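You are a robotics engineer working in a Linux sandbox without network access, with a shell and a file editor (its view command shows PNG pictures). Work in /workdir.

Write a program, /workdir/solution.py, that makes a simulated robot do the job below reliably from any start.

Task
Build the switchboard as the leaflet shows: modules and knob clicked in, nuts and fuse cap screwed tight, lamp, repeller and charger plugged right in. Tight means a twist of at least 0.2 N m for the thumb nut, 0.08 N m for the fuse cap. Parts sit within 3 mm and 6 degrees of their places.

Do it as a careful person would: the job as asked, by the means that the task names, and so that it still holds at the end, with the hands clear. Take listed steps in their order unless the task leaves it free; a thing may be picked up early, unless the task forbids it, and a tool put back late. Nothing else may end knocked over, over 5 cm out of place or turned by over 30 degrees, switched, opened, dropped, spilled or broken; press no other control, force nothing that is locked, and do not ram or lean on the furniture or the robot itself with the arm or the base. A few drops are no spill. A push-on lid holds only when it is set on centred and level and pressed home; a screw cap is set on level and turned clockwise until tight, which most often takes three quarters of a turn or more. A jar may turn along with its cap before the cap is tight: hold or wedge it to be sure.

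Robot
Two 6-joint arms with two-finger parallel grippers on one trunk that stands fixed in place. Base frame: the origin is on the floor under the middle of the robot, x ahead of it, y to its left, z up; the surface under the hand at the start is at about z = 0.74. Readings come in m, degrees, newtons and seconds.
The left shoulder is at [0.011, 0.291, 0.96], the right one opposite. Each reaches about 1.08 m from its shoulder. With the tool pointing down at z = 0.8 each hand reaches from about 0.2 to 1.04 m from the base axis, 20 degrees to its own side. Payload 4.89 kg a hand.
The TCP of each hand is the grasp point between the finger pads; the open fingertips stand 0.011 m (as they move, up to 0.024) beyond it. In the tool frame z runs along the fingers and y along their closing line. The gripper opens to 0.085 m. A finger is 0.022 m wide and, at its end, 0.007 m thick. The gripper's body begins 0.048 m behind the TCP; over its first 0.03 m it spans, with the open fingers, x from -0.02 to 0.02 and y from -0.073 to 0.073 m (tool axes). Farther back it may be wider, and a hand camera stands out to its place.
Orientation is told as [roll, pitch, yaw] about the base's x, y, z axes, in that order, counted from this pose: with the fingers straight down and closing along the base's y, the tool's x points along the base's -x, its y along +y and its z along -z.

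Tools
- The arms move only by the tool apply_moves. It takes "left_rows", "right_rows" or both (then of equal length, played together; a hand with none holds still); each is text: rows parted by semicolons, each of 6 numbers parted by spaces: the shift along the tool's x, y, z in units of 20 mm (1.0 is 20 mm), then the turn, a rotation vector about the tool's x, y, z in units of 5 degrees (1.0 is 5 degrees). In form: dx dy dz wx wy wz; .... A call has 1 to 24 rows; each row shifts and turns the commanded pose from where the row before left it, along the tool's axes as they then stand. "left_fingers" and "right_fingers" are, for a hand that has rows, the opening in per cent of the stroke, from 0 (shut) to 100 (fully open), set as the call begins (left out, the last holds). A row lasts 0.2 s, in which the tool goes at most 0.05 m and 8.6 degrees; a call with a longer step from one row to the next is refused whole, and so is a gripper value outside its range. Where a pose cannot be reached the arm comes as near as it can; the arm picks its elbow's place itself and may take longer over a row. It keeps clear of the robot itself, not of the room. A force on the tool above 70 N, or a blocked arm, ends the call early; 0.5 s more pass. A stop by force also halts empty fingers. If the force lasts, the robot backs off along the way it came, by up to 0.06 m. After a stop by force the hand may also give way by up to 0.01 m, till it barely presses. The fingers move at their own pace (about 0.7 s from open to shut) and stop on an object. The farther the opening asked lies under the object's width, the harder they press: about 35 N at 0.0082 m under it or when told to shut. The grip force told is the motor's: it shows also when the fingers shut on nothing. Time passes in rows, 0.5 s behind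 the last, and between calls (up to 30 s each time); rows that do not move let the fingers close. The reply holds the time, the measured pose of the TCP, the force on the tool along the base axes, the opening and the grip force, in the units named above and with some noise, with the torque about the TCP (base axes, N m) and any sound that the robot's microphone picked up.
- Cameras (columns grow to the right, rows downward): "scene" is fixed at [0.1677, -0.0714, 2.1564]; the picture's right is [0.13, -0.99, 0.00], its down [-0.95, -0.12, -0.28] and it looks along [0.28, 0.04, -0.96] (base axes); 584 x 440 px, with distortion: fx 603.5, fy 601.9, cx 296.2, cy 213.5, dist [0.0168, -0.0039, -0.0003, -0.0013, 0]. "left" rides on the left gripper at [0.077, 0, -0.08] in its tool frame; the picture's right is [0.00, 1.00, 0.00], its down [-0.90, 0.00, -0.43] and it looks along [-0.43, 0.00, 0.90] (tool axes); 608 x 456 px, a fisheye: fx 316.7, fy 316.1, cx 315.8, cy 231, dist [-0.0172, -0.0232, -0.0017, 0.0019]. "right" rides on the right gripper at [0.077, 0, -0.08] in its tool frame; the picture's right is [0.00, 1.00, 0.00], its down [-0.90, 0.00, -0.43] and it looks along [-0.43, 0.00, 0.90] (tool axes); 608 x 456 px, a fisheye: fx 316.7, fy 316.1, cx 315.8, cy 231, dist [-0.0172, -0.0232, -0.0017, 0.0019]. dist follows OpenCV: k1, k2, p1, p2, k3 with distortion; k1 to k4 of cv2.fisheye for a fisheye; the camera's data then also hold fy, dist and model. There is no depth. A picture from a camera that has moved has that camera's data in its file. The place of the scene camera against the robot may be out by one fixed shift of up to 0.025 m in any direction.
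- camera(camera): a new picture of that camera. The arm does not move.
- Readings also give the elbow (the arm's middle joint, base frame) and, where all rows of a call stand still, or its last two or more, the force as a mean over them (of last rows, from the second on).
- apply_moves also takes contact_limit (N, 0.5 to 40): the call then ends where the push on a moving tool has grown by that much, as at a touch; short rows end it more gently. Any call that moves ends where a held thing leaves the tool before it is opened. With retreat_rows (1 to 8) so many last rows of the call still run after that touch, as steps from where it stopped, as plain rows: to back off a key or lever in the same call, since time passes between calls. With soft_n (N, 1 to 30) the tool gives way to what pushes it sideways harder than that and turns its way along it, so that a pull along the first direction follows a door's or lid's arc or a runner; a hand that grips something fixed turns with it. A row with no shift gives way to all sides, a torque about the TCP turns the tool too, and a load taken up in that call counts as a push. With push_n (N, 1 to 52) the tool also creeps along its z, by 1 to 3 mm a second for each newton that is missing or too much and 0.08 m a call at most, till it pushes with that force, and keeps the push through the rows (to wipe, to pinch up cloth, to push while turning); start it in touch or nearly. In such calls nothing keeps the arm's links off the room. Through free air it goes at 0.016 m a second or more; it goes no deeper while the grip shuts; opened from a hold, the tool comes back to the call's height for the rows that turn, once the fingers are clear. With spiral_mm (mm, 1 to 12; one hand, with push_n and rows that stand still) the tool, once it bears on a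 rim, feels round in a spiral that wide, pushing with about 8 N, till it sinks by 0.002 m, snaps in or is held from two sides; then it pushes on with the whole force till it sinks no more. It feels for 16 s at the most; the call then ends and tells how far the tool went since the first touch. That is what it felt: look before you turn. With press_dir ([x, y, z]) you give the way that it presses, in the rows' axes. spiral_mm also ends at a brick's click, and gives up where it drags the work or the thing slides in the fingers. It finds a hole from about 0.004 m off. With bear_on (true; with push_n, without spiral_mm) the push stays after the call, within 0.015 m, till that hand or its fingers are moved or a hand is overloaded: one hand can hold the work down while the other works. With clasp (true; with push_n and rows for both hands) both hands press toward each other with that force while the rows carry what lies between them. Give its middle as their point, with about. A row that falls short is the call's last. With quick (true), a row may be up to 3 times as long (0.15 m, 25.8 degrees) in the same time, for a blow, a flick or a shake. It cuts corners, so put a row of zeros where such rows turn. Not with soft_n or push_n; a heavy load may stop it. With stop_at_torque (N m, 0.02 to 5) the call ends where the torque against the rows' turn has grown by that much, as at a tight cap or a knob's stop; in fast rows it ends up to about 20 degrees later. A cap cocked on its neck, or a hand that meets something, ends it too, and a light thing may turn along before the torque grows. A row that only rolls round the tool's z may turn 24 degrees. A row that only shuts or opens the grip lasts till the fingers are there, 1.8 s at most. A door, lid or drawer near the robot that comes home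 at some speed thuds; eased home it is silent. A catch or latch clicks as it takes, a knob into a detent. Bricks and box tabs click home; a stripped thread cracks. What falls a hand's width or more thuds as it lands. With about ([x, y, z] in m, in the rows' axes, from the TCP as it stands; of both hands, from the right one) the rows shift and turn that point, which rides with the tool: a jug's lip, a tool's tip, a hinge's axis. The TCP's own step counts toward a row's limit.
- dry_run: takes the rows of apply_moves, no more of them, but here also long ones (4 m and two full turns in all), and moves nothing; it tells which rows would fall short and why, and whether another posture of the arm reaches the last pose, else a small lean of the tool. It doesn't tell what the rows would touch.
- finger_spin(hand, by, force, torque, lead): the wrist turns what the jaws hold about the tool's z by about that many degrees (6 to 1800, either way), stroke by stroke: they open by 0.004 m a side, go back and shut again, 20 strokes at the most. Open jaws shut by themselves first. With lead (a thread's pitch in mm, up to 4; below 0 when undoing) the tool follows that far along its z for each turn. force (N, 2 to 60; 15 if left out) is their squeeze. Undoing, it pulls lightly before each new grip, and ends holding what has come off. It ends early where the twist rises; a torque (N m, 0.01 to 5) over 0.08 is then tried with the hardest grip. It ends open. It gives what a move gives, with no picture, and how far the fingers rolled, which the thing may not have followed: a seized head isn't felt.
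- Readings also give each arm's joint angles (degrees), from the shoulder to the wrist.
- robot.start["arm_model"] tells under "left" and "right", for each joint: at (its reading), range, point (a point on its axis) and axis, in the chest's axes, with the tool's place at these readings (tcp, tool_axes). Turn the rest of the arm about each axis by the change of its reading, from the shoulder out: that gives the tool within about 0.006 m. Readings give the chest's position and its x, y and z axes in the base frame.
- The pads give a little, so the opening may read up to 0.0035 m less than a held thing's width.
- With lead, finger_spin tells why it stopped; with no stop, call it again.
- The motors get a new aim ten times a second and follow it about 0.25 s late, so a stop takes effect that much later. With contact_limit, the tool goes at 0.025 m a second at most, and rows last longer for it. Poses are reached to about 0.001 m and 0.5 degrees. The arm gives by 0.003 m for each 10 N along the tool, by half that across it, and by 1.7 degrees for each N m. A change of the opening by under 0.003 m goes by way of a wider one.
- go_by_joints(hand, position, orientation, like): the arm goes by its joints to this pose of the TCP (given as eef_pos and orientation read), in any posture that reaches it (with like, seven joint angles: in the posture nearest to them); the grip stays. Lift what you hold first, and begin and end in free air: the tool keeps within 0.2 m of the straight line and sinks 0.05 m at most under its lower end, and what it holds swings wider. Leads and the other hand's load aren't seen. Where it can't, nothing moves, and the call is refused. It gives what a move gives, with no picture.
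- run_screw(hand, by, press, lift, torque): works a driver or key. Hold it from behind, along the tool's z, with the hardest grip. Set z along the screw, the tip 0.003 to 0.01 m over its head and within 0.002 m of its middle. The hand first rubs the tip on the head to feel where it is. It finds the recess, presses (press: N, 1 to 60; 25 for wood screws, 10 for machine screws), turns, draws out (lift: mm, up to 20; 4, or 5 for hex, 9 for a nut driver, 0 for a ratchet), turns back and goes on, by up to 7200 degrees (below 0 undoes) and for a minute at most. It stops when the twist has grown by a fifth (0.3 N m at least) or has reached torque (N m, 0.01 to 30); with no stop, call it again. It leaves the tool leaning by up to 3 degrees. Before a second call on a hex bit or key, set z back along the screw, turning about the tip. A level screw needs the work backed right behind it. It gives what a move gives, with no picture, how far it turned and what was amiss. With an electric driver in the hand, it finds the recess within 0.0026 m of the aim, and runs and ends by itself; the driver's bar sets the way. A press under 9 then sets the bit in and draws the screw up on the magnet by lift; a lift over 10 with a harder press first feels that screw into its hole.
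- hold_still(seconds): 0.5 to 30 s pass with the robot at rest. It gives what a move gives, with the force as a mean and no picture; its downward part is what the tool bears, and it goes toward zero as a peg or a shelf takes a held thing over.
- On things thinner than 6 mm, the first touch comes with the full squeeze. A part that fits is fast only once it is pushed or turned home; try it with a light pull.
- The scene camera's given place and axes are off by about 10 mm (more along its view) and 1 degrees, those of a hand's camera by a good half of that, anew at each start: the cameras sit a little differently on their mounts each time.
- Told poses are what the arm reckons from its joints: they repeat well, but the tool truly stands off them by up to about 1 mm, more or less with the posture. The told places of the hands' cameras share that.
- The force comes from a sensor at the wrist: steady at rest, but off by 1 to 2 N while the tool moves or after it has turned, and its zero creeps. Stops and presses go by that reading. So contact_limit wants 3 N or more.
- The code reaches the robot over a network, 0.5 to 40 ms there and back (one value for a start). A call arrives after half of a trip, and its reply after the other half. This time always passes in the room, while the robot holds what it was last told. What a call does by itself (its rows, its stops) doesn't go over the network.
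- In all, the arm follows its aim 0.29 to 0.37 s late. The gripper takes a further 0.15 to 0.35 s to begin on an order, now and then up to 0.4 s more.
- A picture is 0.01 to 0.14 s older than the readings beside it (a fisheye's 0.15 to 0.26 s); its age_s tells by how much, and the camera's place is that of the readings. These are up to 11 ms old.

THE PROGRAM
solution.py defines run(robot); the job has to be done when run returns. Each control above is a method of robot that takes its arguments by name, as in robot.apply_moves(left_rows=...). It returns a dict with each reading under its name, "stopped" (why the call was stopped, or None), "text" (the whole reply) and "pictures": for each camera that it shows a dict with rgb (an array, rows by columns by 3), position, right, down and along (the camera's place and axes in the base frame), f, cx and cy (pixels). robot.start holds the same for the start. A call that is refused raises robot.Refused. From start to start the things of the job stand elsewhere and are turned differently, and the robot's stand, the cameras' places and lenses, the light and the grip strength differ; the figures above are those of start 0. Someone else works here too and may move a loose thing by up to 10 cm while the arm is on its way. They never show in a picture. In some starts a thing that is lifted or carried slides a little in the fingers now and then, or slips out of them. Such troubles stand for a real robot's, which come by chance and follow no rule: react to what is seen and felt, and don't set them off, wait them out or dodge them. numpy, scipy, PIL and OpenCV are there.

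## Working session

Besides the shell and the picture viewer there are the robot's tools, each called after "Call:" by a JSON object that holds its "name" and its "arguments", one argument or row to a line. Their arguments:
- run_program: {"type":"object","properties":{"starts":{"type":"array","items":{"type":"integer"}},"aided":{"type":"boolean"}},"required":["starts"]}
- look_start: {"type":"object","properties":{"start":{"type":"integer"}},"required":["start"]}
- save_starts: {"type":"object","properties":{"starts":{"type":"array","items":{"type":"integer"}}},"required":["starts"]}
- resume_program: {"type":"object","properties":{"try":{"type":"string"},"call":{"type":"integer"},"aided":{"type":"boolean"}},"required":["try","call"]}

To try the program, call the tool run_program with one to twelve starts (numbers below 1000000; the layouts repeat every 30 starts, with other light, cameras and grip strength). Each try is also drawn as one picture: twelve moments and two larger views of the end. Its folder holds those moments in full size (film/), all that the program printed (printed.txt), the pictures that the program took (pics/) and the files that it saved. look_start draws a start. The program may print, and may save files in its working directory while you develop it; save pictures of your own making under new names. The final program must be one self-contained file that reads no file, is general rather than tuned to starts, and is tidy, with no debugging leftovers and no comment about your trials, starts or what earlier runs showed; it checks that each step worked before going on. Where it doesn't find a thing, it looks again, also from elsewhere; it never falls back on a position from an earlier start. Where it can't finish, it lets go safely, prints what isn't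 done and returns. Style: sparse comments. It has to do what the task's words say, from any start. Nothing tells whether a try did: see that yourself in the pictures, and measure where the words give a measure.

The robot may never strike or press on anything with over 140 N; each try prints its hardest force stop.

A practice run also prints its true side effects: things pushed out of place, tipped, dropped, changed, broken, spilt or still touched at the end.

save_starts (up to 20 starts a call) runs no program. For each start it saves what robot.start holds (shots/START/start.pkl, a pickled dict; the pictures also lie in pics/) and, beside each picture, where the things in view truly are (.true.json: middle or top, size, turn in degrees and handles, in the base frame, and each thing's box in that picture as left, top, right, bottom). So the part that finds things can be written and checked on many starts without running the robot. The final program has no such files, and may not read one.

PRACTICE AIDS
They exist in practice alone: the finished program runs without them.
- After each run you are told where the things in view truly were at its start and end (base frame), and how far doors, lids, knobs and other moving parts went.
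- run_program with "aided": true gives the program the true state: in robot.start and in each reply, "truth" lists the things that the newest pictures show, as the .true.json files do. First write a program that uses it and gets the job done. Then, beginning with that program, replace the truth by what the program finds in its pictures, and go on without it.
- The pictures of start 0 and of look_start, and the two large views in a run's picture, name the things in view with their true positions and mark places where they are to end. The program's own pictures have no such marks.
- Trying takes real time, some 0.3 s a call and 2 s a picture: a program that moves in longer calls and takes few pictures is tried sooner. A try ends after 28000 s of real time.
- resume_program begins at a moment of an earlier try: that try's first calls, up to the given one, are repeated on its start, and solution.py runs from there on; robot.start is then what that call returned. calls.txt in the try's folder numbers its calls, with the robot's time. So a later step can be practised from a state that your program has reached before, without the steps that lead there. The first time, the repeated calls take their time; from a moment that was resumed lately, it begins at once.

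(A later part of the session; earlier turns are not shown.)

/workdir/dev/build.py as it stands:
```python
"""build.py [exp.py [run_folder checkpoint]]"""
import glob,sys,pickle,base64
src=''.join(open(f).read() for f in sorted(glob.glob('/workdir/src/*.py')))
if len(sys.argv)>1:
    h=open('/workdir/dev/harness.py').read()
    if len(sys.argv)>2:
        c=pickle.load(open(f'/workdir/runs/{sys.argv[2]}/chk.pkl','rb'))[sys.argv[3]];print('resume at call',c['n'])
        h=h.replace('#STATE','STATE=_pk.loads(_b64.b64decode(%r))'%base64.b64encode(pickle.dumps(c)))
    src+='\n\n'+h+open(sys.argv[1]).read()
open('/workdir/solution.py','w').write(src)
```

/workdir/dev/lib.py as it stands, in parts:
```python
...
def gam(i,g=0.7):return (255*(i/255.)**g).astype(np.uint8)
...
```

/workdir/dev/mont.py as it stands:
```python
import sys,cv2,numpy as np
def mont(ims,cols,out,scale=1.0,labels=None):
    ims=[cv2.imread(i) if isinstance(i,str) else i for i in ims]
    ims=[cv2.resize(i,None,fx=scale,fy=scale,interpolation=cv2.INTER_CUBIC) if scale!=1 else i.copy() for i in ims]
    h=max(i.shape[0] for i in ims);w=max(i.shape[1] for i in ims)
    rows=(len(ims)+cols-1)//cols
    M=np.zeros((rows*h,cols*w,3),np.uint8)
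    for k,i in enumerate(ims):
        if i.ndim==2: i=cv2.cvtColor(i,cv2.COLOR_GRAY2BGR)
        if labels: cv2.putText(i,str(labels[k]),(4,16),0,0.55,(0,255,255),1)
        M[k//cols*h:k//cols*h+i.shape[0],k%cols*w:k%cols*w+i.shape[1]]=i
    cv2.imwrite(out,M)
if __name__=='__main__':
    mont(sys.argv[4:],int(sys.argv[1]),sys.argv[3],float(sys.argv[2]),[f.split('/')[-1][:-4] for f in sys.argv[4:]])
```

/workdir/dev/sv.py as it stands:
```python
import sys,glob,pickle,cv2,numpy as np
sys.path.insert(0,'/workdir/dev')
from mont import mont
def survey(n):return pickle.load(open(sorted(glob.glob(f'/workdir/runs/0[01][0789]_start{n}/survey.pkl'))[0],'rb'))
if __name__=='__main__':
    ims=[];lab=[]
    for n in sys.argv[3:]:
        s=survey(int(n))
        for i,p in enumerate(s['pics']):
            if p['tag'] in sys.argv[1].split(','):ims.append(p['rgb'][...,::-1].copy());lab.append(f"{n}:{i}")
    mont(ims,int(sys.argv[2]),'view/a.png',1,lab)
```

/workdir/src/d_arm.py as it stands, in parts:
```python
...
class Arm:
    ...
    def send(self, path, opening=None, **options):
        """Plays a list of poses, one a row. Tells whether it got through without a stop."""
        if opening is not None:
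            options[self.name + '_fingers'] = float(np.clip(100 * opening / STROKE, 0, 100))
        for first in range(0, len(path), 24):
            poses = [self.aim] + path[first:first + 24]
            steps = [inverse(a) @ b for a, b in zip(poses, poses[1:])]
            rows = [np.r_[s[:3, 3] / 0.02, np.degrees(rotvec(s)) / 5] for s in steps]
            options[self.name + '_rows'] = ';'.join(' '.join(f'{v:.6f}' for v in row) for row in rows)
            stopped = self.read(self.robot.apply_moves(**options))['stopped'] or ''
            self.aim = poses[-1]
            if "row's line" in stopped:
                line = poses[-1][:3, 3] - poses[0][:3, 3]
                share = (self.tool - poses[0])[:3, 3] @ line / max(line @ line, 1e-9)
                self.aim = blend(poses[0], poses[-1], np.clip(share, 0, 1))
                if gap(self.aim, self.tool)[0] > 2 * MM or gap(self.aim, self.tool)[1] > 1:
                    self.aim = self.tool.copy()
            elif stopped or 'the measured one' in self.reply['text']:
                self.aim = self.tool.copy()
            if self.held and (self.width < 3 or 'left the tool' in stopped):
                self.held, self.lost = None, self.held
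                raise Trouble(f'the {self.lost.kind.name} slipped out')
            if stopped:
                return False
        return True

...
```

```bash
cd /workdir && cat src/cc_find.py; python dev/build.py && python -m py_compile solution.py && wc solution.py && (python -m pyflakes solution.py 2>&1 | head); grep -n "open(\|pickle\|truth\|print(" solution.py
```

```text
# ---------------------------------------------------------------- finding things

LOOSE_FIT = (20, 12, 6, 3), (10, 10, 8, 4, 4, 4)
ROUGH_FIT = (12, 8, 5, 3), (5, 5, 5, 10, 10, 10)
GOOD_MATCH, FAIR_MATCH = 1.05, 0.85


def beyond_tray(things, points):
    return min(((np.abs(apply(inverse(t.pose), points)) - t.shape.solids[0].high)[..., :2].max(-1)
                for t in things if t.kind is TRAY), default=np.ones(np.shape(points)[:-1]))


def on_ground(things, points, floor=0.0):
    """Points set down on the bench or the tray, or on a floor so high above the bench."""
    points = np.array(points)
    points[..., 2] = BENCH_Z + np.maximum(floor, TRAY_THICK * MM * (beyond_tray(things, points) < 0))
    return points


def best_views(views, point, count):
    ring = point + 0.015 * np.array([EX, -EX, EY, -EY])
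    merits = [(sample(v.free, v.project(ring)[None]).mean() - 0.4) * (unit(v.eye - point)[2] - 0.4) ** 0.5
              / norm(v.eye - point) if unit(v.eye - point)[2] > 0.5 else 0 for v in views]
    return [views[i] for i in np.argsort(merits)[::-1][:count] if merits[i] > 0]


def unexplained(view, things):
    taken = np.zeros(view.size, np.uint8)
    for thing in things:
        for solid in thing.shape.solids * (thing.kind is not TRAY):
            rows, columns = np.nonzero(view.cover(apply(thing.pose, solid.edges[:, :3])))
            if thing.kind is LEAFLET:
                same = np.isfinite(first_depth([thing], view.eye, view.rays(np.c_[columns, rows])))
            else:
                same = view.votes(view.image[rows, columns])[:, solid.colour] > -0.5
            taken[rows[same], columns[same]] = 1
    return view.free * (1 - cv2.dilate(taken, np.ones((3, 3), np.uint8)))


def likely_spots(kinds, views, masks, xs, ys, floor, count, any_way):
    kind = min(kinds, key=lambda k: k.shape.radius)
    colours = list({c for k in kinds for c in k.skin_colours} - {WOOD, ANY, *(() if any_way else (WHITE, DARK))}
                   | {kind.colour})
    size = kind.shape.radius * (0.45 if kind.large else 0.25) / (xs[1] - xs[0])
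    spots = plane(xs, ys, BENCH_Z + floor + 0.004 + min(0.03, 0.8 * kind.shape.corners[:, 2].max()))
    total, weight = 0.0, 0.02
    for view in views:
        uv = view.project(spots)
        share = unit(view.eye - spots)[..., 2] ** 6
        total += share * sample(masks[view], uv) * view.votes_at(uv)[..., colours].max(-1).clip(0)
        weight += share * sample(view.free, uv)
    level = ndimage.gaussian_filter(total / weight, size)
    peaks = (level == ndimage.maximum_filter(level, int(3 * size) + 2)) & (level > (0.06 if kind.large else 0.15))
    return spots[peaks][np.argsort(-level[peaks])[:count]]


def match(kind, poses, views, masks, spot, span):
    """Slides each pose of a kind about a spot on the ground. Gives its best sum of votes (mm2) and place."""
    steps = int(span / kind.cell)
    points = np.einsum('oij,pj->opi', poses[:, :3, :3], kind.skin, optimize=True) + poses[:, None, :3, 3]
    origin = spot - EZ * points[0, :, 2].min()
    middle = origin[2]
    points = (points + origin).astype(np.float32)
    colours = np.unique(kind.skin_colours)
    scores = 0.0
    for view in views:
        eye = view.eye.astype(np.float32)
        scale = np.float32(middle - eye[2]) / np.minimum(points[..., 2] - eye[2], 0.55 * (middle - eye[2]))
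        cells = np.rint((eye[:2] - spot[:2] + (points[..., :2] - eye[:2]) * scale[..., None]) / kind.cell).astype(int)
        half = min(np.abs(cells).max(), 40)
        size = 2 * half + 1
        cells = cells.clip(-half, half) + half
        nearest = np.zeros(len(poses) * size * size, int)
        np.maximum.at(nearest, ((np.arange(len(poses))[:, None] * size + cells[..., 0]) * size + cells[..., 1]).ravel(),
                      ((scale * 1e5).astype(int) * 16 + kind.skin_colours).ravel())
        stencils = (nearest.reshape(len(poses), 1, -1) % 16 == colours[:, None]).astype(np.float32)
        line = np.arange(-half - steps, half + steps + 1) * kind.cell
        uv = view.project(plane(spot[0] + line, spot[1] + line, middle))
        votes = view.votes_at(uv)[..., colours] * sample(masks[view], uv)[..., None]
        windows = np.lib.stride_tricks.sliding_window_view(votes, (size, size), (0, 1))
        scores += stencils.reshape(len(poses), -1) @ windows.reshape((2 * steps + 1) ** 2, -1).T
    places = (np.array(np.divmod(scores.argmax(1), 2 * steps + 1)).T - steps) * kind.cell
    return [(score * (kind.cell / MM) ** 2 / len(views), shift(*place) @ shift(*origin) @ T)
            for score, place, T in zip(scores.max(1), places, poses)]


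def judge(thing, views, others):
    """The sum (mm2 a view) and the mean of the votes for a thing's colours where it should show."""
    if thing.kind is FUSE and not isinstance(views[0], Change):
        axis = apply(thing.pose, np.outer(np.arange(2, 25, 2), EZ) * MM)[None]
        speck, free = np.concatenate([[sample(m, v.project(axis))[0] for m in specks(v, others)] for v in views], 1)
        total = speck.clip(0, 0.5) @ free * 2 + 0.6 * (thing.foot > BENCH_Z + 12 * MM)
        return total, total / (free.sum() + 1)
    total = area = 0.0
    for view in views:
        reach = norm(thing.centre - view.eye)
        uv = view.project(apply(thing.pose, thing.kind.skin))
        low, high = uv.min(0).clip(0, view.size[::-1]), uv.max(0).clip(0, view.size[::-1])
        pitch = max(1.0, np.sqrt(np.prod(high - low) / (12000 if thing.kind.large else 2500)))
        uv = plane(*(np.arange(a, b + pitch, pitch) for a, b in zip(low, high)), 0)[..., :2]
        free = sample(view.free, uv) > 0.9
        rays, votes = view.rays(uv[free]), view.votes_at(uv)[free]
        depth, which, _ = thing.shape.cast(apply(inverse(thing.pose), view.eye), rays @ thing.pose[:3, :3])
        hit = np.flatnonzero(which >= 0)
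        hit = hit[first_depth([t for t in others if t.kind is not TRAY], view.eye, rays[hit]) > depth[hit] + MM]
        colours = np.full(free.shape, NOTHING)
        colours[free] = thing.shape.colours[which]
        mixed = ndimage.maximum_filter(colours, 3) > ndimage.minimum_filter(colours, 3, mode='constant', cval=NOTHING)
        sizes = np.where(mixed[free][hit], 0.3, 1) * (pitch * reach / view.focal[0] / MM) ** 2
        total += votes[hit, colours[free][hit]] @ sizes
        area += sizes.sum()
    return total / len(views), total / (area + 20)


def refine(thing, views, others, reaches=(8, 5, 3), spread=(4, 4, 3, 6, 6, 8)):
    thing.pose, thing.support = fit(thing.shape, thing.pose, views, spread, reaches, others)
    total, thing.likeness = judge(thing, views, others)
    thing.merit = total * (0.2 + thing.support)
    return thing


def plausible(things, bar):
    good = [t for t in things if min(t.likeness, t.support) > bar / 3 and t.likeness + t.support > bar]
    return sorted(good, key=lambda t: -t.merit)


def tell_from_twin(thing, views, others):
    def edges(T):
        found = [e for view in views if (e := Edges(view, thing.shape, T, 3, others)).count]
        return sum(e.length @ ((e.strength * np.exp(-0.25 * e.offset ** 2)).max(1) - 0.3) for e in found)

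    def dark_mouth(T):
        rim, total = thing.shape.solids[-1].corners, 0.0
        for view in views:
            facing = T[:3, 2] @ unit(T[:3, 3] - view.eye)
            uv = view.project(apply(T, [0.6 * rim, rim + 1.3 * MM * unit(rim)]))
            if facing > 0.2 and sample(view.free, uv).min() > 0.9:
                inner, outer = sample(view.image, uv).mean(-1) + 3
                total += facing * (np.log(np.percentile(outer, 30) / np.percentile(inner, 20)) - 0.22)
        return total

    if thing.kind.twin is not None:
        marks = dark_mouth if thing.kind in (KNOB, CAP) else edges
        thing.pose = max(thing.pose, thing.pose @ thing.kind.twin, key=marks)


def guesses(kinds, views, masks, others, spots, span, any_way=False):
    large = kinds[0].large
    rough = []
    for kind, spot in itertools.product(kinds, spots if views else ()):
        for poses in kind.tumbles if any_way else kind.rests:
            found = sorted(match(kind, poses, views, masks, spot, span), key=lambda f: -f[0])
            other = [f for f in found if abs(wrap(gap(f[1], found[0][1])[1], 180 if len(poses) < 24 else 360)) > 50]
            rough += [(score, Thing(kind, T)) for score, T in found[:1] + other[:1]]
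    rough.sort(key=lambda r: -r[0])
    if any_way and not large:
        rough = list(itertools.islice((r for r in rough if not any(overlap(r[1], t, 3 * MM) for t in others)), 25))
    style = LOOSE_FIT if large else ROUGH_FIT if any_way else ()
    fine = [refine(thing, views, others, *style) for score, thing in rough[:25 if any_way else 7]
            if score > 0.7 * rough[0][0] > 0]
    return sorted(fine, key=lambda t: -t.merit)


def around(point, reach=0.2):
    return point[:2] - reach, point[:2] + reach


def lines(low, high, pitch):
    return [np.arange(a + 0.01, b - 0.01, pitch) for a, b in zip(low, high)]


def find(kinds, views, others, low, high, any_way=False, bar=GOOD_MATCH):
    wanted, found = list(kinds), []
    for colour in (CREAM, GREY, WOOD, RED, GREEN, YELLOW, BRASS, WHITE, BLUE, DARK):
        tried = []
        while group := list(dict.fromkeys(k for k in wanted if k.colour == colour)):
            known = others + found
            masks = {view: unexplained(view, known) for view in views}
            count = sum(k.colour == colour for k in wanted) + 4
            pitch, span, shown = (0.008, 0.1, 5) if group[0].large else (0.004, 0.025, 4)
            spots = [s for s in likely_spots(group, views, masks, *lines(low, high, pitch), 0, count, any_way)
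                     if all(norm(s - t) > 0.006 for t in tried)]
            tried += spots
            things = [t for s in spots for t in
                      guesses(group, best_views(views, s, shown), masks, known, [on_ground(known, s)], span, any_way)]
            for thing in plausible(things, bar):
                inside = min(np.r_[thing.centre[:2] - low, high - thing.centre[:2]]) > 0.015
                if thing.kind in wanted and inside and not any(overlap(thing, t) for t in others + found):
                    wanted.remove(thing.kind)
                    found.append(thing)
            if len(known) == len(others + found):
                break
    if FUSE in wanted:
        found += find_fuse(views, others + found, low, high)[:1]
    return found


def find_fallen(kind, views, others, low, high, hints):
    """Looks for a thing that may lie any way up and at any height. hints are poses worth trying."""
    masks = {view: view.free for view in views}
    pitch, span = (0.008, 0.08) if kind.large else (0.002, 0.02)
    spots = [on_ground(others, spot, floor) for floor in np.arange(0, 0.085, 0.025 if kind.large else 0.01)
             for spot in likely_spots([kind], views, masks, *lines(low, high, pitch), floor, 2, True)]
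    spots += [spot + (0.2 - drop) * EZ for spot in spots
              if (drop := first_depth(others, spot + 0.2 * EZ, -EZ[None])[0]) < 1]
    found = guesses([kind], views, masks, others, spots, span, True)
    found += [refine(Thing(kind, T), views, others, *ROUGH_FIT) for T in hints]
    found = [refine(t, views, others, (5, 3)) for t in found]
    return max((t for t in found if t.likeness > 0.33 and t.support > 0.55 and borne(t, others)),
               key=lambda t: t.merit * t.support, default=None)


def depths(a, b):
    return -b.shape.distance(apply(inverse(b.pose) @ a.pose, a.kind.skin))


def overlap(a, b, deeper=0.0):
    return b.kind is not TRAY and (depths(a, b) > deeper).mean() > 0.1


def borne(thing, others):
    """Whether a thing lies on something, and not deep in it."""
    depth = max(BENCH_Z - thing.foot, *(depths(thing, t).max() for t in others))
    return depth > (-0.025 if thing.kind.large else -0.004) and not any(overlap(thing, t, 2 * MM) for t in others)


def specks(view, things):
    """How much each pixel is grey and unlike all round it, and which pixels no known thing covers."""
    level = np.log(view.image / view.arm.white.astype(np.float32) + 0.03)
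    light, warmth = level.mean(-1), cv2.GaussianBlur(level[..., 0] - level[..., 1], (0, 0), 1)
    looks = np.array([light / 0.1, warmth / 0.02])
    radius = 0.014 * view.focal[0] / (view.eye[2] - BENCH_Z)
    ring = [np.roll(looks, (round(radius * np.cos(a)), round(radius * np.sin(a))), (1, 2)) - looks
            for a in np.arange(24) * np.pi / 12]
    contrast = np.inf
    for a, b in zip(ring, ring[1:] + ring[:1]):
        share = np.clip((a * (a - b)).sum(0) / (((a - b) ** 2).sum(0) + 1e-6), 0, 1)
        contrast = np.minimum(contrast, ((a + share * (b - a)) ** 2).sum(0))
    grey = (np.abs(warmth - 0.08) < 0.17) & (light > -1.2)
    uv = plane(*(np.arange(0.5, size, 2) for size in light.shape), 0)[..., 1::-1]
    rays = view.rays(uv.reshape(-1, 2))
    height = view.eye[2] + rays[:, 2] * np.minimum(first_depth(things, view.eye, rays), 9)
    covered = cv2.resize((height > BENCH_Z + 10 * MM).reshape(uv.shape[:2]).astype(np.uint8), light.shape[::-1])
    return contrast / (contrast + 1) * grey, view.free * (1 - cv2.dilate(covered, np.ones((5, 5), np.uint8)))


def find_fuse(views, others, low, high):
    """The places where the specks of all views line up as a standing or lying fuse, the likeliest first."""
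    maps = [specks(view, others) for view in views]
    xs, ys = lines(low, high, 1.5 * MM)
    feet = on_ground(others, plane(xs, ys, 0))

    def layer(height):
        total = weight = 0.0
        for view, (speck, free) in zip(views, maps):
            uv = view.project(feet + height * MM * EZ)
            share = sample(free, uv) * unit(view.eye - feet)[..., 2].clip(0.45, 0.8) ** 4
            total, weight = total + share * sample(speck, uv), weight + share
        level = (total / (weight + 0.4)).astype(np.float32)
        return level - cv2.GaussianBlur(level, (0, 0), 8 * MM / (xs[1] - xs[0]))

    layers = [layer(height) for height in (3, 10, 17, 24)]
    poses, scores = [np.eye(4)], [np.mean(layers, 0)]
    for yaw in range(0, 180, 15):
        poses.append(shift(z=3 * MM) @ turn(EZ, yaw) @ turn(EY, 90) @ shift(*-FUSE.shape.centre))
        along = [ndimage.shift(layers[0], poses[-1][:2, 2] * step * MM / (xs[1] - xs[0]), order=1)
                 for step in (-19, 19, -10, -5, 0, 5, 10)]
        scores.append(np.mean(along[2:], 0) - np.mean(along[:2], 0).clip(0))
    best = np.max(scores, 0)
    peaks = np.argwhere((best == ndimage.maximum_filter(best, 15)) & (best > 0.15))
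    found = []
    for i, j in sorted(peaks, key=lambda p: -best[tuple(p)])[:12]:
        fuse = Thing(FUSE, shift(*feet[i, j]) @ poses[np.argmax([s[i, j] for s in scores])])
        room = min(t.shape.distance(apply(inverse(t.pose), fuse.centre)) for t in others if t.kind is not TRAY)
        if room > 0:
            seen = best_views(views, fuse.centre, 4)
            fuse.pose, support = fit(fuse.shape, fuse.pose, seen, (2, 2, 1, 1, 1, 5), (4, 3), others)
            if fuse.tilt > 45:  # a long edge fits as well further along
                support -= 0.6 * max(fit(fuse.shape, fuse.pose @ shift(z=s * 0.025), seen, [0.3] * 6, [3], others)[1]
                                     for s in SIDES)
            fuse.merit = best[i, j] * np.clip(support, 0, 0.75) ** 2 * min(1, 0.5 + room / 0.04)
            found.append(fuse)
    return sorted((t for t in found if t.merit > 0.06), key=lambda t: -t.merit)


def seen_votes(views, points, colour):
    """The mean vote of the views for a colour at each point, and whether any of them shows it."""
    total = weight = 0.0
    for view in views:
        uv = view.project(points)
        share = sample(view.free, uv) * unit(view.eye - points)[..., 2] ** 2
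        total, weight = total + share * view.votes_at(uv)[..., colour], weight + share
    return total / (weight + 0.02), weight > 0.1


def find_leaflet(views):
    foot = [(-72, y, 10) for y in np.linspace(-205, 205, 16)]
    margin = foot + [(-75 + 0.577 * z, s * 206, z + 6) for z in (15, 35, 55, 75) for s in SIDES]
    beside = [(-88, y, 0) for _, y, _ in foot] + [(x, s * 222, 0) for x in (-75, -70, -65) for s in SIDES]
    spots = plane(np.arange(0.6, 1.15, 0.004), np.arange(-0.4, 0.4, 0.005), BENCH_Z).reshape(-1, 1, 3)
    score = sum(seen_votes(views, spots + np.array(points) * MM, colour)[0].sum(1)
                for points, colour in ((margin, WHITE), (beside, BENCH)))
    leaflet = Thing(LEAFLET, shift(*spots[score.argmax(), 0]))
    return refine(leaflet, views, [], (12, 6, 3), (10, 10, 0.3, 0.1, 0.1, 3))


def bench_corner(views, low):
    """The near right corner of the bench, which is no farther out than low: where it ends in the dark."""
    xs, ys = lines(low - 0.04, low + BENCH_SIZE + 0.1, 0.003)
    dark, seen = seen_votes(views, plane(xs, ys, BENCH_Z), DARK)
    beyond = [((dark > 0) & seen).sum(axis) > 0.6 * seen.sum(axis) + 10 for axis in (1, 0)]
    return np.array([line[off & (line < line.mean())].max(initial=end)
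                     for line, off, end in zip((xs, ys), beyond, low)])


def holds_fuse(holder, view):
    """Whether the mouth of the fuse module is lighter than the wall below it; empty, it is darker."""
    mouth = apply(holder.pose, holder.shape.solids[-1].corners).mean(0)
    wall = mouth + (8 * unit((view.eye - mouth) * (1, 1, 0)) - 3 * EZ) * MM
    light = sample(view.image, view.project(np.array([[mouth, wall]])))[0].mean(-1)
    return light[0] > 0.85 * light[1]
 1987 12385 98533 solution.py
python3.13: No module named pyflakes
1980:        print(f'Stopped: {trouble}')
1985:    print('Not fitted: ' + ', '.join(left_over) if left_over else 'All parts are fitted.')
1987:        print(f'{job.clicks_owed()} of the fitted parts may not be clicked in.')
```

```bash
cd /workdir && python dev/build.py && md5sum solution.py && grep -c "Spy\|wrapm" solution.py; rm -rf bak/src043; cp -r src bak/src043; cp solution.py bak/solution043.py; ls runs | sed 's/.*start//' | sort -n | uniq | awk '$1>=144 && $1<1000' | tr '\n' ' '
```

```text
ac9db3ea363360216d5914a61caf2188  solution.py
0
```

Call:
{"name": "run_program", "arguments": {
  "starts": [152,153,156,157,159,160,162,163]
}}

```text
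start 152: the program ran to its end; ended at 1581 s after 593 calls; force stops 0; side effects: none; picture: runs/043_start152/film.png
truly, at the start (base frame, m): surface box middle [0.644, 0.04, 0.777], turned -95.0 degrees; module grid middle [0.496, 0.333, 0.755], turned -178.0 degrees; cover plate middle [0.721, 0.348, 0.772], turned -89.0 degrees; cartridge fuse middle [0.474, -0.409, 0.752], turned -96.0 degrees; socket module middle [0.688, -0.17, 0.764], turned -90.0 degrees; switch module middle [0.603, -0.155, 0.766], turned -90.0 degrees; switch module middle [0.516, -0.207, 0.766], turned 138.0 degrees; socket module middle [0.697, -0.247, 0.764], turned -109.0 degrees; fuse module middle [0.603, -0.243, 0.77], turned -90.0 degrees; pilot module middle [0.603, -0.287, 0.765], turned -90.0 degrees; dimmer module middle [0.543, -0.334, 0.771], turned -180.0 degrees; switch module middle [0.653, -0.428, 0.758], turned -26.0 degrees; socket module middle [0.688, -0.32, 0.764], turned -90.0 degrees; thumb nut middle [0.449, -0.127, 0.747], turned -26.0 degrees; thumb nut middle [0.435, -0.182, 0.747], turned 112.0 degrees; fuse cap middle [0.354, -0.192, 0.752], turned -115.0 degrees
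truly, at the end (base frame, m): surface box middle [0.643, 0.039, 0.777], turned -95.0 degrees; module grid middle [0.643, 0.039, 0.792], turned -95.0 degrees; cover plate middle [0.643, 0.039, 0.81], turned 85.0 degrees; socket module middle [0.679, 0.085, 0.794], turned -95.0 degrees; switch module middle [0.674, 0.025, 0.795], turned -95.0 degrees; switch module middle [0.677, 0.049, 0.795], turned -95.0 degrees; socket module middle [0.672, -0.011, 0.794], turned -94.0 degrees; fuse module middle [0.615, 0.102, 0.8], turned -94.0 degrees; pilot module middle [0.613, 0.078, 0.794], turned 86.0 degrees; dimmer module middle [0.611, 0.054, 0.8], turned -95.0 degrees; switch module middle [0.609, 0.03, 0.795], turned -94.0 degrees; socket module middle [0.606, -0.006, 0.794], turned -95.0 degrees; thumb nut middle [0.636, -0.051, 0.812], turned -84.0 degrees; thumb nut middle [0.651, 0.129, 0.812], turned 56.0 degrees; fuse cap middle [0.615, 0.102, 0.827], turned -114.0 degrees; dimmer knob middle [0.611, 0.054, 0.821], turned 155.0 degrees
All parts are fitted.

start 153: the program ran to its end; ended at 1610 s after 593 calls; force stops 0; side effects: none; picture: runs/043_start153/film.png
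truly, at the start (base frame, m): surface box middle [0.458, -0.094, 0.777], turned -8.0 degrees; module grid middle [0.479, 0.22, 0.755], turned 8.0 degrees; cover plate middle [0.803, 0.286, 0.759], turned -172.0 degrees; cartridge fuse middle [0.535, -0.534, 0.752], turned 173.0 degrees; socket module middle [0.688, -0.27, 0.764], turned -90.0 degrees; switch module middle [0.603, -0.255, 0.766], turned -90.0 degrees; switch module middle [0.603, -0.299, 0.766], turned -90.0 degrees; socket module middle [0.703, -0.336, 0.764], turned 89.0 degrees; fuse module middle [0.603, -0.343, 0.77], turned -90.0 degrees; pilot module middle [0.603, -0.387, 0.765], turned -90.0 degrees; dimmer module middle [0.565, -0.458, 0.771], turned -149.0 degrees; switch module middle [0.604, -0.533, 0.758], turned -83.0 degrees; socket module middle [0.688, -0.42, 0.764], turned -90.0 degrees; thumb nut middle [0.431, -0.253, 0.747], turned 62.0 degrees; thumb nut middle [0.519, -0.344, 0.755], turned -19.0 degrees; fuse cap middle [0.486, -0.459, 0.76], turned -3.0 degrees
truly, at the end (base frame, m): surface box middle [0.457, -0.095, 0.777], turned -7.0 degrees; module grid middle [0.457, -0.096, 0.792], turned -7.0 degrees; cover plate middle [0.458, -0.095, 0.81], turned 173.0 degrees; cartridge fuse middle [0.394, -0.121, 0.823], turned 170.0 degrees; socket module middle [0.414, -0.057, 0.794], turned -7.0 degrees; switch module middle [0.465, -0.13, 0.795], turned 173.0 degrees; switch module middle [0.474, -0.064, 0.795], turned -7.0 degrees; socket module middle [0.509, -0.069, 0.794], turned 173.0 degrees; fuse module middle [0.394, -0.121, 0.8], turned -7.0 degrees; pilot module middle [0.418, -0.124, 0.794], turned -6.0 degrees; dimmer module middle [0.441, -0.126, 0.8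], turned 172.0 degrees; switch module middle [0.45, -0.061, 0.795], turned -7.0 degrees; socket module middle [0.501, -0.134, 0.794], turned -7.0 degrees; thumb nut middle [0.547, -0.106, 0.812], turned 6.0 degrees; thumb nut middle [0.368, -0.083, 0.812], turned -8.0 degrees; fuse cap middle [0.394, -0.121, 0.827], turned 58.0 degrees
All parts are fitted.

start 156: the program ran to its end; ended at 1635 s after 589 calls; force stops 0; side effects: none; picture: runs/043_start156/film.png
truly, at the start (base frame, m): surface box middle [0.452, -0.012, 0.777], turned -141.0 degrees; module grid middle [0.44, 0.284, 0.753], turned -136.0 degrees; cover plate middle [0.705, 0.392, 0.759], turned 13.0 degrees; cartridge fuse middle [0.44, -0.509, 0.752], turned -166.0 degrees; socket module middle [0.688, -0.22, 0.764], turned -90.0 degrees; switch module middle [0.603, -0.205, 0.766], turned -90.0 degrees; switch module middle [0.603, -0.249, 0.766], turned -90.0 degrees; socket module middle [0.709, -0.289, 0.764], turned -15.0 degrees; fuse module middle [0.617, -0.293, 0.77], turned -70.0 degrees; pilot module middle [0.603, -0.337, 0.765], turned -90.0 degrees; dimmer module middle [0.603, -0.381, 0.771], turned -90.0 degrees; switch module middle [0.603, -0.425, 0.766], turned -90.0 degrees; socket module middle [0.688, -0.37, 0.764], turned -90.0 degrees; thumb nut middle [0.443, -0.201, 0.747], turned 68.0 degrees; thumb nut middle [0.536, -0.278, 0.755], turned -86.0 degrees; fuse cap middle [0.521, -0.332, 0.76], turned 128.0 degrees
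truly, at the end (base frame, m): surface box middle [0.451, -0.012, 0.777], turned -141.0 degrees; module grid middle [0.452, -0.013, 0.792], turned -141.0 degrees; cover plate middle [0.451, -0.013, 0.81], turned 39.0 degrees; socket module middle [0.51, -0.009, 0.794], turned -142.0 degrees; switch module middle [0.482, -0.032, 0.795], turned -142.0 degrees; switch module middle [0.463, -0.046, 0.795], turned -141.0 degrees; socket module middle [0.435, -0.069, 0.794], turned 39.0 degrees; fuse module middle [0.478, 0.05, 0.8], turned 39.0 degrees; pilot module middle [0.459, 0.036, 0.794], turned 39.0 degrees; dimmer module middle [0.441, 0.02, 0.8], turned 39.0 degrees; switch module middle [0.422, 0.005, 0.795], turned 39.0 degrees; socket module middle [0.394, -0.017, 0.794], turned 39.0 degrees; thumb nut middle [0.381, -0.069, 0.812], turned 9.0 degrees; thumb nut middle [0.522, 0.044, 0.812], turned -140.0 degrees; fuse cap middle [0.478, 0.05, 0.827], turned -172.0 degrees; dimmer knob middle [0.441, 0.02, 0.821], turned 89.0 degrees
All parts are fitted.

start 157: the program ran to its end; ended at 1582 s after 590 calls; force stops 0; side effects: none; picture: runs/043_start157/film.png
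truly, at the start (base frame, m): surface box middle [0.565, 0.035, 0.777], turned -90.0 degrees; module grid middle [0.593, 0.383, 0.757], turned 111.0 degrees; cover plate middle [0.826, 0.363, 0.772], turned -90.0 degrees; cartridge fuse middle [0.59, -0.366, 0.76], turned 56.0 degrees; socket module middle [0.788, -0.17, 0.764], turned -90.0 degrees; switch module middle [0.681, -0.132, 0.766], turned -112.0 degrees; switch module middle [0.703, -0.199, 0.766], turned -90.0 degrees; socket module middle [0.788, -0.245, 0.764], turned -90.0 degrees; fuse module middle [0.682, -0.248, 0.77], turned 95.0 degrees; pilot module middle [0.703, -0.287, 0.765], turned -90.0 degrees; dimmer module middle [0.703, -0.331, 0.771], turned -90.0 degrees; switch module middle [0.702, -0.426, 0.758], turned -152.0 degrees; socket module middle [0.788, -0.32, 0.764], turned -90.0 degrees; thumb nut middle [0.499, -0.137, 0.747], turned -172.0 degrees; thumb nut middle [0.469, -0.186, 0.747], turned -19.0 degrees; fuse cap middle [0.427, -0.293, 0.752], turned -53.0 degrees
truly, at the end (base frame, m): surface box middle [0.564, 0.035, 0.777], turned -90.0 degrees; module grid middle [0.564, 0.034, 0.792], turned -91.0 degrees; cover plate middle [0.565, 0.035, 0.81], turned 89.0 degrees; cartridge fuse middle [0.532, 0.095, 0.823], turned 87.0 degrees; socket module middle [0.597, 0.082, 0.794], turned -91.0 degrees; switch module middle [0.597, 0.022, 0.795], turned -91.0 degrees; switch module middle [0.597, 0.046, 0.796], turned -91.0 degrees; socket module middle [0.596, -0.014, 0.794], turned -90.0 degrees; fuse module middle [0.532, 0.095, 0.8], turned -90.0 degrees; pilot module middle [0.532, 0.071, 0.794], turned -91.0 degrees; dimmer module middle [0.531, 0.047, 0.801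], turned 89.0 degrees; switch module middle [0.531, 0.023, 0.795], turned -91.0 degrees; socket module middle [0.53, -0.013, 0.794], turned -90.0 degrees; thumb nut middle [0.564, -0.055, 0.812], turned 132.0 degrees; thumb nut middle [0.565, 0.125, 0.812], turned -72.0 degrees; fuse cap middle [0.532, 0.095, 0.827], turned -52.0 degrees
All parts are fitted.

start 159: the program ran to its end; ended at 1685 s after 632 calls; force stops 0; side effects: none; picture: runs/043_start159/film.png
truly, at the start (base frame, m): surface box middle [0.439, 0.024, 0.777], turned -23.0 degrees; module grid middle [0.494, 0.386, 0.759], turned 52.0 degrees; cover plate middle [0.701, 0.375, 0.772], turned -91.0 degrees; cartridge fuse middle [0.583, -0.433, 0.752], turned 11.0 degrees; socket module middle [0.702, -0.139, 0.764], turned 42.0 degrees; switch module middle [0.625, -0.134, 0.766], turned -33.0 degrees; switch module middle [0.603, -0.199, 0.766], turned -90.0 degrees; socket module middle [0.674, -0.24, 0.764], turned 103.0 degrees; fuse module middle [0.603, -0.243, 0.77], turned -90.0 degrees; pilot module middle [0.603, -0.287, 0.765], turned -90.0 degrees; dimmer module middle [0.603, -0.331, 0.771], turned -90.0 degrees; switch module middle [0.603, -0.375, 0.766], turned -90.0 degrees; socket module middle [0.688, -0.32, 0.764], turned -90.0 degrees; thumb nut middle [0.501, -0.184, 0.755], turned 5.0 degrees; thumb nut middle [0.477, -0.236, 0.751], turned 98.0 degrees; fuse cap middle [0.434, -0.307, 0.752], turned -46.0 degrees
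truly, at the end (base frame, m): surface box middle [0.434, 0.028, 0.777], turned -23.0 degrees; module grid middle [0.434, 0.028, 0.792], turned -23.0 degrees; cover plate middle [0.434, 0.028, 0.81], turned 158.0 degrees; cartridge fuse middle [0.366, 0.021, 0.823], turned 71.0 degrees; socket module middle [0.403, 0.077, 0.794], turned 157.0 degrees; switch module middle [0.433, -0.007, 0.795], turned -22.0 degrees; switch module middle [0.458, 0.054, 0.795], turned 157.0 degrees; socket module middle [0.491, 0.04, 0.794], turned 157.0 degrees; fuse module middle [0.366, 0.021, 0.8], turned 157.0 degrees; pilot module middle [0.389, 0.012, 0.794], turned 157.0 degrees; dimmer module middle [0.411, 0.003, 0.8], turned -24.0 degrees; switch module middle [0.436, 0.063, 0.795], turned -23.0 degrees; socket module middle [0.466, -0.021, 0.794], turned -23.0 degrees; thumb nut middle [0.351, 0.063, 0.812], turned -21.0 degrees; thumb nut middle [0.517, -0.007, 0.812], turned 72.0 degrees; fuse cap middle [0.366, 0.021, 0.827], turned -17.0 degrees
All parts are fitted.

start 160: the program ran to its end; ended at 1852 s after 701 calls; force stops 0; side effects: none; picture: runs/043_start160/film.png
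truly, at the start (base frame, m): surface box middle [0.562, 0.025, 0.777], turned 8.0 degrees; module grid middle [0.574, 0.308, 0.755], turned 155.0 degrees; cover plate middle [0.821, 0.319, 0.772], turned -93.0 degrees; cartridge fuse middle [0.588, -0.399, 0.76], turned 118.0 degrees; socket module middle [0.788, -0.17, 0.764], turned -90.0 degrees; switch module middle [0.691, -0.133, 0.766], turned 79.0 degrees; switch module middle [0.703, -0.199, 0.766], turned -90.0 degrees; socket module middle [0.788, -0.245, 0.764], turned -90.0 degrees; fuse module middle [0.703, -0.243, 0.77], turned -90.0 degrees; pilot module middle [0.703, -0.287, 0.765], turned -90.0 degrees; dimmer module middle [0.703, -0.331, 0.771], turned -90.0 degrees; switch module middle [0.697, -0.394, 0.766], turned 75.0 degrees; socket module middle [0.788, -0.32, 0.764], turned -90.0 degrees; thumb nut middle [0.627, -0.192, 0.755], turned 58.0 degrees; thumb nut middle [0.477, -0.204, 0.747], turned -74.0 degrees; fuse cap middle [0.599, -0.34, 0.76], turned -105.0 degrees
truly, at the end (base frame, m): surface box middle [0.561, 0.023, 0.777], turned 8.0 degrees; module grid middle [0.561, 0.023, 0.792], turned 8.0 degrees; cover plate middle [0.56, 0.023, 0.81], turned -172.0 degrees; cartridge fuse middle [0.506, -0.018, 0.823], turned 177.0 degrees; socket module middle [0.509, 0.049, 0.794], turned 8.0 degrees; switch module middle [0.568, 0.058, 0.795], turned 8.0 degrees; switch module middle [0.544, 0.054, 0.795], turned -172.0 degrees; socket module middle [0.604, 0.063, 0.794], turned 7.0 degrees; fuse module middle [0.506, -0.018, 0.8], turned -171.0 degrees; pilot module middle [0.53, -0.014, 0.795], turned 8.0 degrees; dimmer module middle [0.553, -0.011, 0.8], turned 9.0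 degrees; switch module middle [0.577, -0.008, 0.796], turned 8.0 degrees; socket module middle [0.613, -0.003, 0.794], turned 8.0 degrees; thumb nut middle [0.472, 0.01, 0.812], turned 32.0 degrees; thumb nut middle [0.65, 0.035, 0.812], turned -103.0 degrees; fuse cap middle [0.506, -0.018, 0.827], turned -105.0 degrees
All parts are fitted.

start 162: the program ran to its end; ended at 2187 s after 738 calls; force stops 0; side effects: none; picture: runs/043_start162/film.png
truly, at the start (base frame, m): surface box middle [0.681, -0.079, 0.777], turned -83.0 degrees; module grid middle [0.392, 0.0, 0.747], turned -85.0 degrees; cover plate middle [0.678, 0.236, 0.772], turned -91.0 degrees; cartridge fuse middle [0.539, -0.498, 0.76], turned 38.0 degrees; socket module middle [0.688, -0.27, 0.764], turned -90.0 degrees; switch module middle [0.603, -0.255, 0.766], turned -90.0 degrees; switch module middle [0.603, -0.299, 0.766], turned -90.0 degrees; socket module middle [0.688, -0.345, 0.764], turned -90.0 degrees; fuse module middle [0.603, -0.343, 0.77], turned -90.0 degrees; pilot module middle [0.622, -0.395, 0.765], turned 132.0 degrees; dimmer module middle [0.573, -0.46, 0.771], turned 80.0 degrees; switch module middle [0.442, -0.552, 0.758], turned 24.0 degrees; socket module middle [0.688, -0.42, 0.764], turned -90.0 degrees; thumb nut middle [0.535, -0.273, 0.755], turned -59.0 degrees; thumb nut middle [0.441, -0.26, 0.747], turned 175.0 degrees; fuse cap middle [0.426, -0.331, 0.752], turned -176.0 degrees
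truly, at the end (base frame, m): surface box middle [0.68, -0.08, 0.777], turned -83.0 degrees; module grid middle [0.68, -0.08, 0.792], turned -82.0 degrees; cover plate middle [0.68, -0.08, 0.81], turned -82.0 degrees; cartridge fuse middle [0.647, -0.002, 0.808], turned 90.0 degrees; socket module middle [0.706, -0.028, 0.794], turned -83.0 degrees; switch module middle [0.714, -0.088, 0.795], turned -82.0 degrees; switch module middle [0.711, -0.064, 0.795], turned 98.0 degrees; socket module middle [0.719, -0.123, 0.794], turned -82.0 degrees; fuse module middle [0.639, -0.026, 0.8], turned -82.0 degrees; pilot module middle [0.643, -0.049, 0.795], turned -82.0 degrees; dimmer module middle [0.646, -0.073, 0.8], turned -82.0 degrees; switch module middle [0.649, -0.096, 0.795], turned 98.0 degrees; socket module middle [0.654, -0.132, 0.794], turned -82.0 degrees; thumb nut middle [0.669, 0.01, 0.812], turned -33.0 degrees; thumb nut middle [0.691, -0.169, 0.812], turned 125.0 degrees; fuse cap middle [0.426, -0.331, 0.752], turned -176.0 degrees
Stopped: the fuse cannot be taken
Not fitted: fuse, knob, fuse cap, charger, repeller, lamp

start 163: the program ran to its end; ended at 1579 s after 592 calls; force stops 0; side effects: none; picture: runs/043_start163/film.png
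truly, at the start (base frame, m): surface box middle [0.46, 0.077, 0.777], turned -1.0 degrees; module grid middle [0.48, 0.344, 0.756], turned -162.0 degrees; cover plate middle [0.719, 0.349, 0.772], turned -93.0 degrees; cartridge fuse middle [0.477, -0.443, 0.752], turned -154.0 degrees; socket module middle [0.688, -0.17, 0.764], turned -90.0 degrees; switch module middle [0.549, -0.12, 0.765], turned 167.0 degrees; switch module middle [0.603, -0.199, 0.766], turned -90.0 degrees; socket module middle [0.688, -0.245, 0.764], turned -90.0 degrees; fuse module middle [0.603, -0.243, 0.77], turned -90.0 degrees; pilot module middle [0.603, -0.287, 0.765], turned -90.0 degrees; dimmer module middle [0.61, -0.351, 0.771], turned -84.0 degrees; switch module middle [0.607, -0.43, 0.758], turned -93.0 degrees; socket module middle [0.688, -0.32, 0.764], turned -90.0 degrees; thumb nut middle [0.412, -0.237, 0.747], turned 132.0 degrees; thumb nut middle [0.523, -0.225, 0.755], turned -90.0 degrees; fuse cap middle [0.387, -0.181, 0.752], turned -19.0 degrees
truly, at the end (base frame, m): surface box middle [0.46, 0.076, 0.777], turned -1.0 degrees; module grid middle [0.46, 0.076, 0.792], turned -1.0 degrees; cover plate middle [0.46, 0.077, 0.81], turned 179.0 degrees; socket module middle [0.413, 0.11, 0.794], turned -1.0 degrees; switch module middle [0.471, 0.042, 0.795], turned 178.0 degrees; switch module middle [0.449, 0.11, 0.795], turned 178.0 degrees; socket module middle [0.509, 0.108, 0.794], turned -2.0 degrees; fuse module middle [0.399, 0.044, 0.8], turned 180.0 degrees; pilot module middle [0.423, 0.044, 0.794], turned 179.0 degrees; dimmer module middle [0.447, 0.044, 0.8], turned -1.0 degrees; switch module middle [0.473, 0.109, 0.795], turned -1.0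 degrees; socket module middle [0.507, 0.042, 0.794], turned -2.0 degrees; thumb nut middle [0.55, 0.074, 0.812], turned 77.0 degrees; thumb nut middle [0.37, 0.078, 0.812], turned -113.0 degrees; fuse cap middle [0.399, 0.045, 0.827], turned 42.0 degrees; dimmer knob middle [0.447, 0.044, 0.821], turned 145.0 degrees
All parts are fitted.
```

```bash
cd /workdir; ls runs/043_start162; ls runs/043_start162/pics | wc -l; grep -n "finger_spin" runs/043_start162/calls.txt | tail -3; sed -n '395,520p' runs/043_start162/calls.txt | tr '\n' ';' | sed 's/apply_moves/m/g; s/ s / /g'; ls runs/043_start162/pics | grep png | sed -n '115,150p' | tr '\n' ' '; cat dev/raw.py dev/spot.py
```

```text
calls.txt
film
film.png
pics
printed.txt
solution.py
500
389:389 1083.2 s finger_spin
391:391 1131.7 s finger_spin
393:393 1147.4 s finger_spin
395 1149.7 m;396 1150.6 m;397 1152.7 m;398 1152.7 camera;399 1157.6 m;400 1157.6 camera;401 1161.6 m;402 1161.6 camera;403 1166.3 m;404 1166.3 camera;405 1170.2 m;406 1170.3 camera;407 1173.9 m;408 1173.9 camera;409 1175.3 m;410 1176.7 m;411 1177.8 m;412 1179.6 m;413 1181.5 m;414 1183.0 m;415 1188.6 m;416 1189.6 m;417 1189.6 camera;418 1190.9 m;419 1192.2 m;420 1194.1 m;421 1195.8 m;422 1196.7 m;423 1198.8 m;424 1198.8 camera;425 1203.4 m;426 1203.4 camera;427 1207.3 m;428 1207.3 camera;429 1209.3 m;430 1210.2 m;431 1212.3 m;432 1216.0 m;433 1216.1 camera;434 1220.0 m;435 1220.0 camera;436 1224.6 m;437 1224.6 camera;438 1228.6 m;439 1228.6 camera;440 1238.0 m;441 1238.0 camera;442 1242.0 m;443 1242.0 camera;444 1266.0 m;445 1266.0 camera;446 1270.0 m;447 1270.0 camera;448 1281.3 m;449 1282.2 m;450 1284.3 m;451 1288.0 m;452 1288.0 camera;453 1292.0 m;454 1292.0 camera;455 1296.6 m;456 1296.6 camera;457 1300.6 m;458 1300.6 camera;459 1309.7 m;460 1309.7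 camera;461 1313.6 m;462 1313.6 camera;463 1330.1 m;464 1330.1 camera;465 1334.1 m;466 1334.1 camera;467 1344.5 m;468 1345.4 m;469 1347.5 m;470 1351.3 m;471 1351.3 camera;472 1355.2 m;473 1355.3 camera;474 1359.9 m;475 1359.9 camera;476 1363.9 m;477 1363.9 camera;478 1373.3 m;479 1373.3 camera;480 1377.3 m;481 1377.3 camera;482 1396.5 m;483 1396.5 camera;484 1400.4 m;485 1400.5 camera;486 1416.8 m;487 1417.7 m;488 1419.8 m;489 1423.6 m;490 1423.6 camera;491 1427.6 m;492 1427.6 camera;493 1432.2 m;494 1432.2 camera;495 1436.1 m;496 1436.2 camera;497 1445.5 m;498 1445.5 camera;499 1449.4 m;500 1449.5 camera;501 1467.8 m;502 1467.8 camera;503 1471.8 m;504 1471.8 camera;505 1483.2 m;506 1484.2 m;507 1486.3 m;508 1490.0 m;509 1490.0 camera;510 1494.0 m;511 1494.0 camera;512 1498.5 m;513 1498.5 camera;514 1502.5 m;515 1502.5 camera;516 1510.9 m;517 1510.9 camera;518 1514.9 m;519 1514.9 camera;520 1519.6 m;460_right.png 469_right.png 476_right.png 478_right.png 480_right.png 486_right.png 488_right.png 490_right.png 492_right.png 494_right.png 496_right.png 498_right.png 500_right.png 506_right.png 508_right.png 510_right.png 512_right.png 514_right.png 516_right.png 518_right.png 520_right.png 526_right.png 528_right.png 530_right.png 532_right.png 534_right.png 536_right.png 538_right.png 540_right.png 546_right.png 548_right.png 550_right.png 552_right.png 554_right.png 556_right.png 558_right.png """raw.py cols scale RUN_startS:call ...  the raw pictures nearest to these calls"""
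from lib import *
import re
def rawpic(run,n):
    L=[(int(m[1]),int(m[2])) for m in re.finditer(r'^(\d+) camera .* pic (\d+)',open(f'/workdir/runs/{run}/log.txt').read(),re.M)]
    c,i=min(L,key=lambda l:abs(l[0]-n));F=sorted(glob.glob(f'/workdir/runs/{run}/pics/*.png'),key=lambda f:int(f.split('/')[-1].split('_')[0]))[3:]
    return cv2.imread(F[i]),c
if __name__=='__main__':
    ims=[];lab=[]
    for a in sys.argv[3:]:
        r,n=a.split(':');im,c=rawpic(r,int(n));ims.append(gam(im)[90:350,150:480]);lab.append(f'{r[9:]}:{c}')
    mont(ims,int(sys.argv[1]),'view/a.png',float(sys.argv[2]),lab)
"""spot.py size 'run x y z pic pic..' ... : crops round a point (mm)"""
from pv import *
n=int(sys.argv[1]);rows=[]
for a in sys.argv[2:]:
    run,*r=a.split();P=pics(run);c=np.array(r[:3],float)*MM;ims=[]
    for i in r[3:]:
        v=pview(P[int(i)]);u=v.project(c);s=n/(.08*v.focal[0]/norm(c-v.eye))
        im=gam(cv2.warpAffine(v.rgb[...,::-1].copy(),np.array([[s,0,n/2-s*u[0]],[0,s,n/2-s*u[1]]]),(n,n),flags=cv2.INTER_CUBIC)).copy();cv2.putText(im,run[9:]+':'+i,(2,14),0,.5,(0,255,255));ims.append(im)
    rows.append(np.hstack(ims))
cv2.imwrite('/workdir/view/a.png',np.vstack(rows))
```

View /workdir/runs/043_start162/film.png

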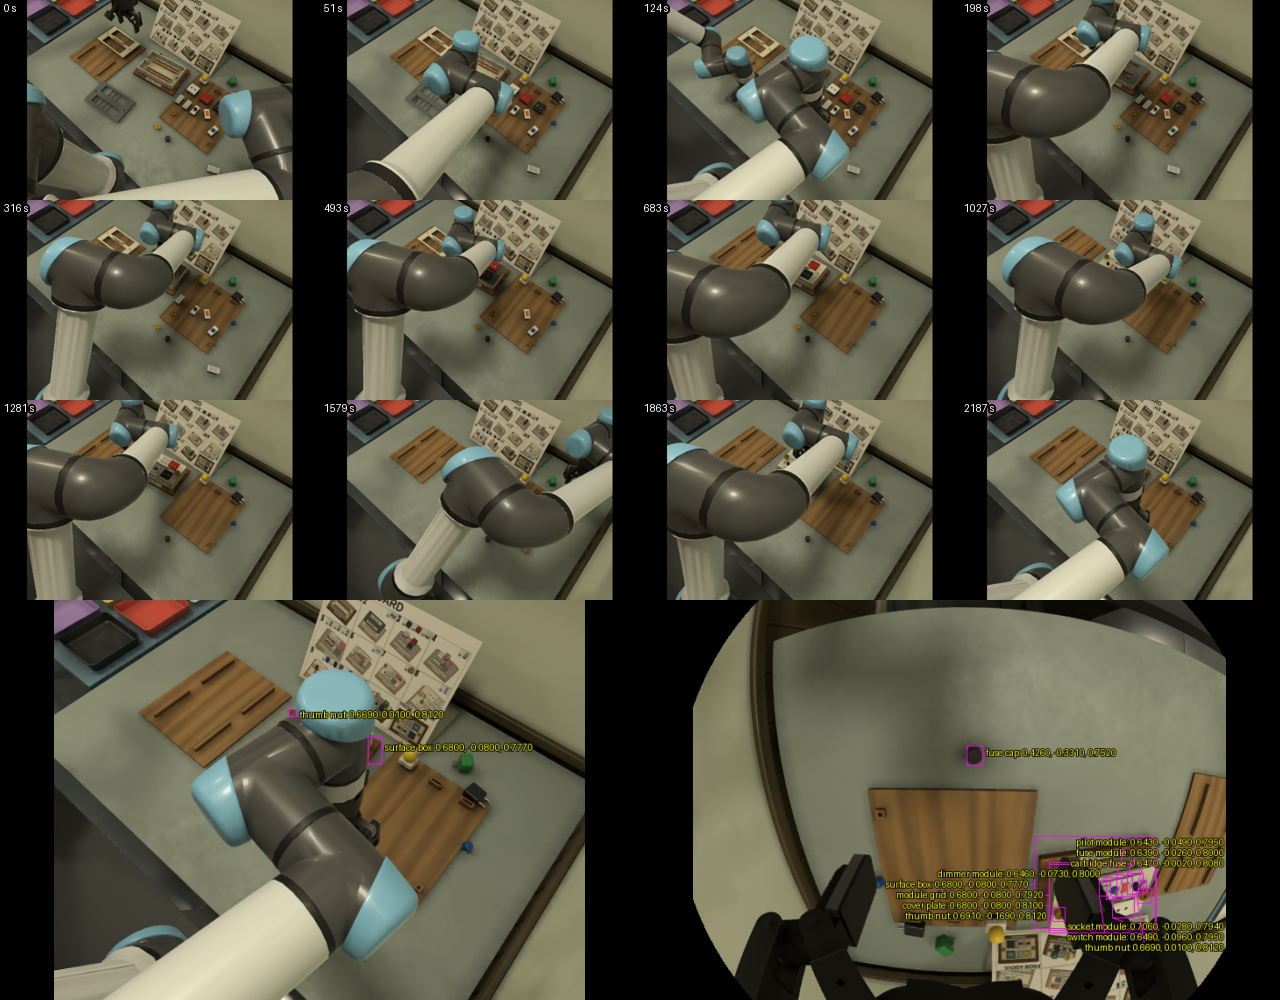

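```bash
cd /workdir && cat > dev/rc.py <<'E'
"""rc.py RUN_startS cols scale x0,y0,x1,y1 call ...  raw pictures of a clean run by call number"""
from lib import *
def files(run):
    C=[int(l.split()[0]) for l in open(f'/workdir/runs/{run}/calls.txt') if l.strip().endswith('camera')]
    F=sorted(glob.glob(f'/workdir/runs/{run}/pics/*.png'),key=lambda f:int(f.split('/')[-1].split('_')[0]))[3:]
    return dict(zip(C,F))
if __name__=='__main__':
    F=files(sys.argv[1]);x0,y0,x1,y1=map(int,sys.argv[4].split(','))
    mont([gam(cv2.imread(F[int(c)]))[y0:y1,x0:x1] for c in sys.argv[5:]],int(sys.argv[2]),'/workdir/view/a.png',float(sys.argv[3]),sys.argv[5:])
E
python dev/rc.py 043_start162 3 2.2 215,130,415,330 408 417 424 428 441 443
```

```text
(no output)
```

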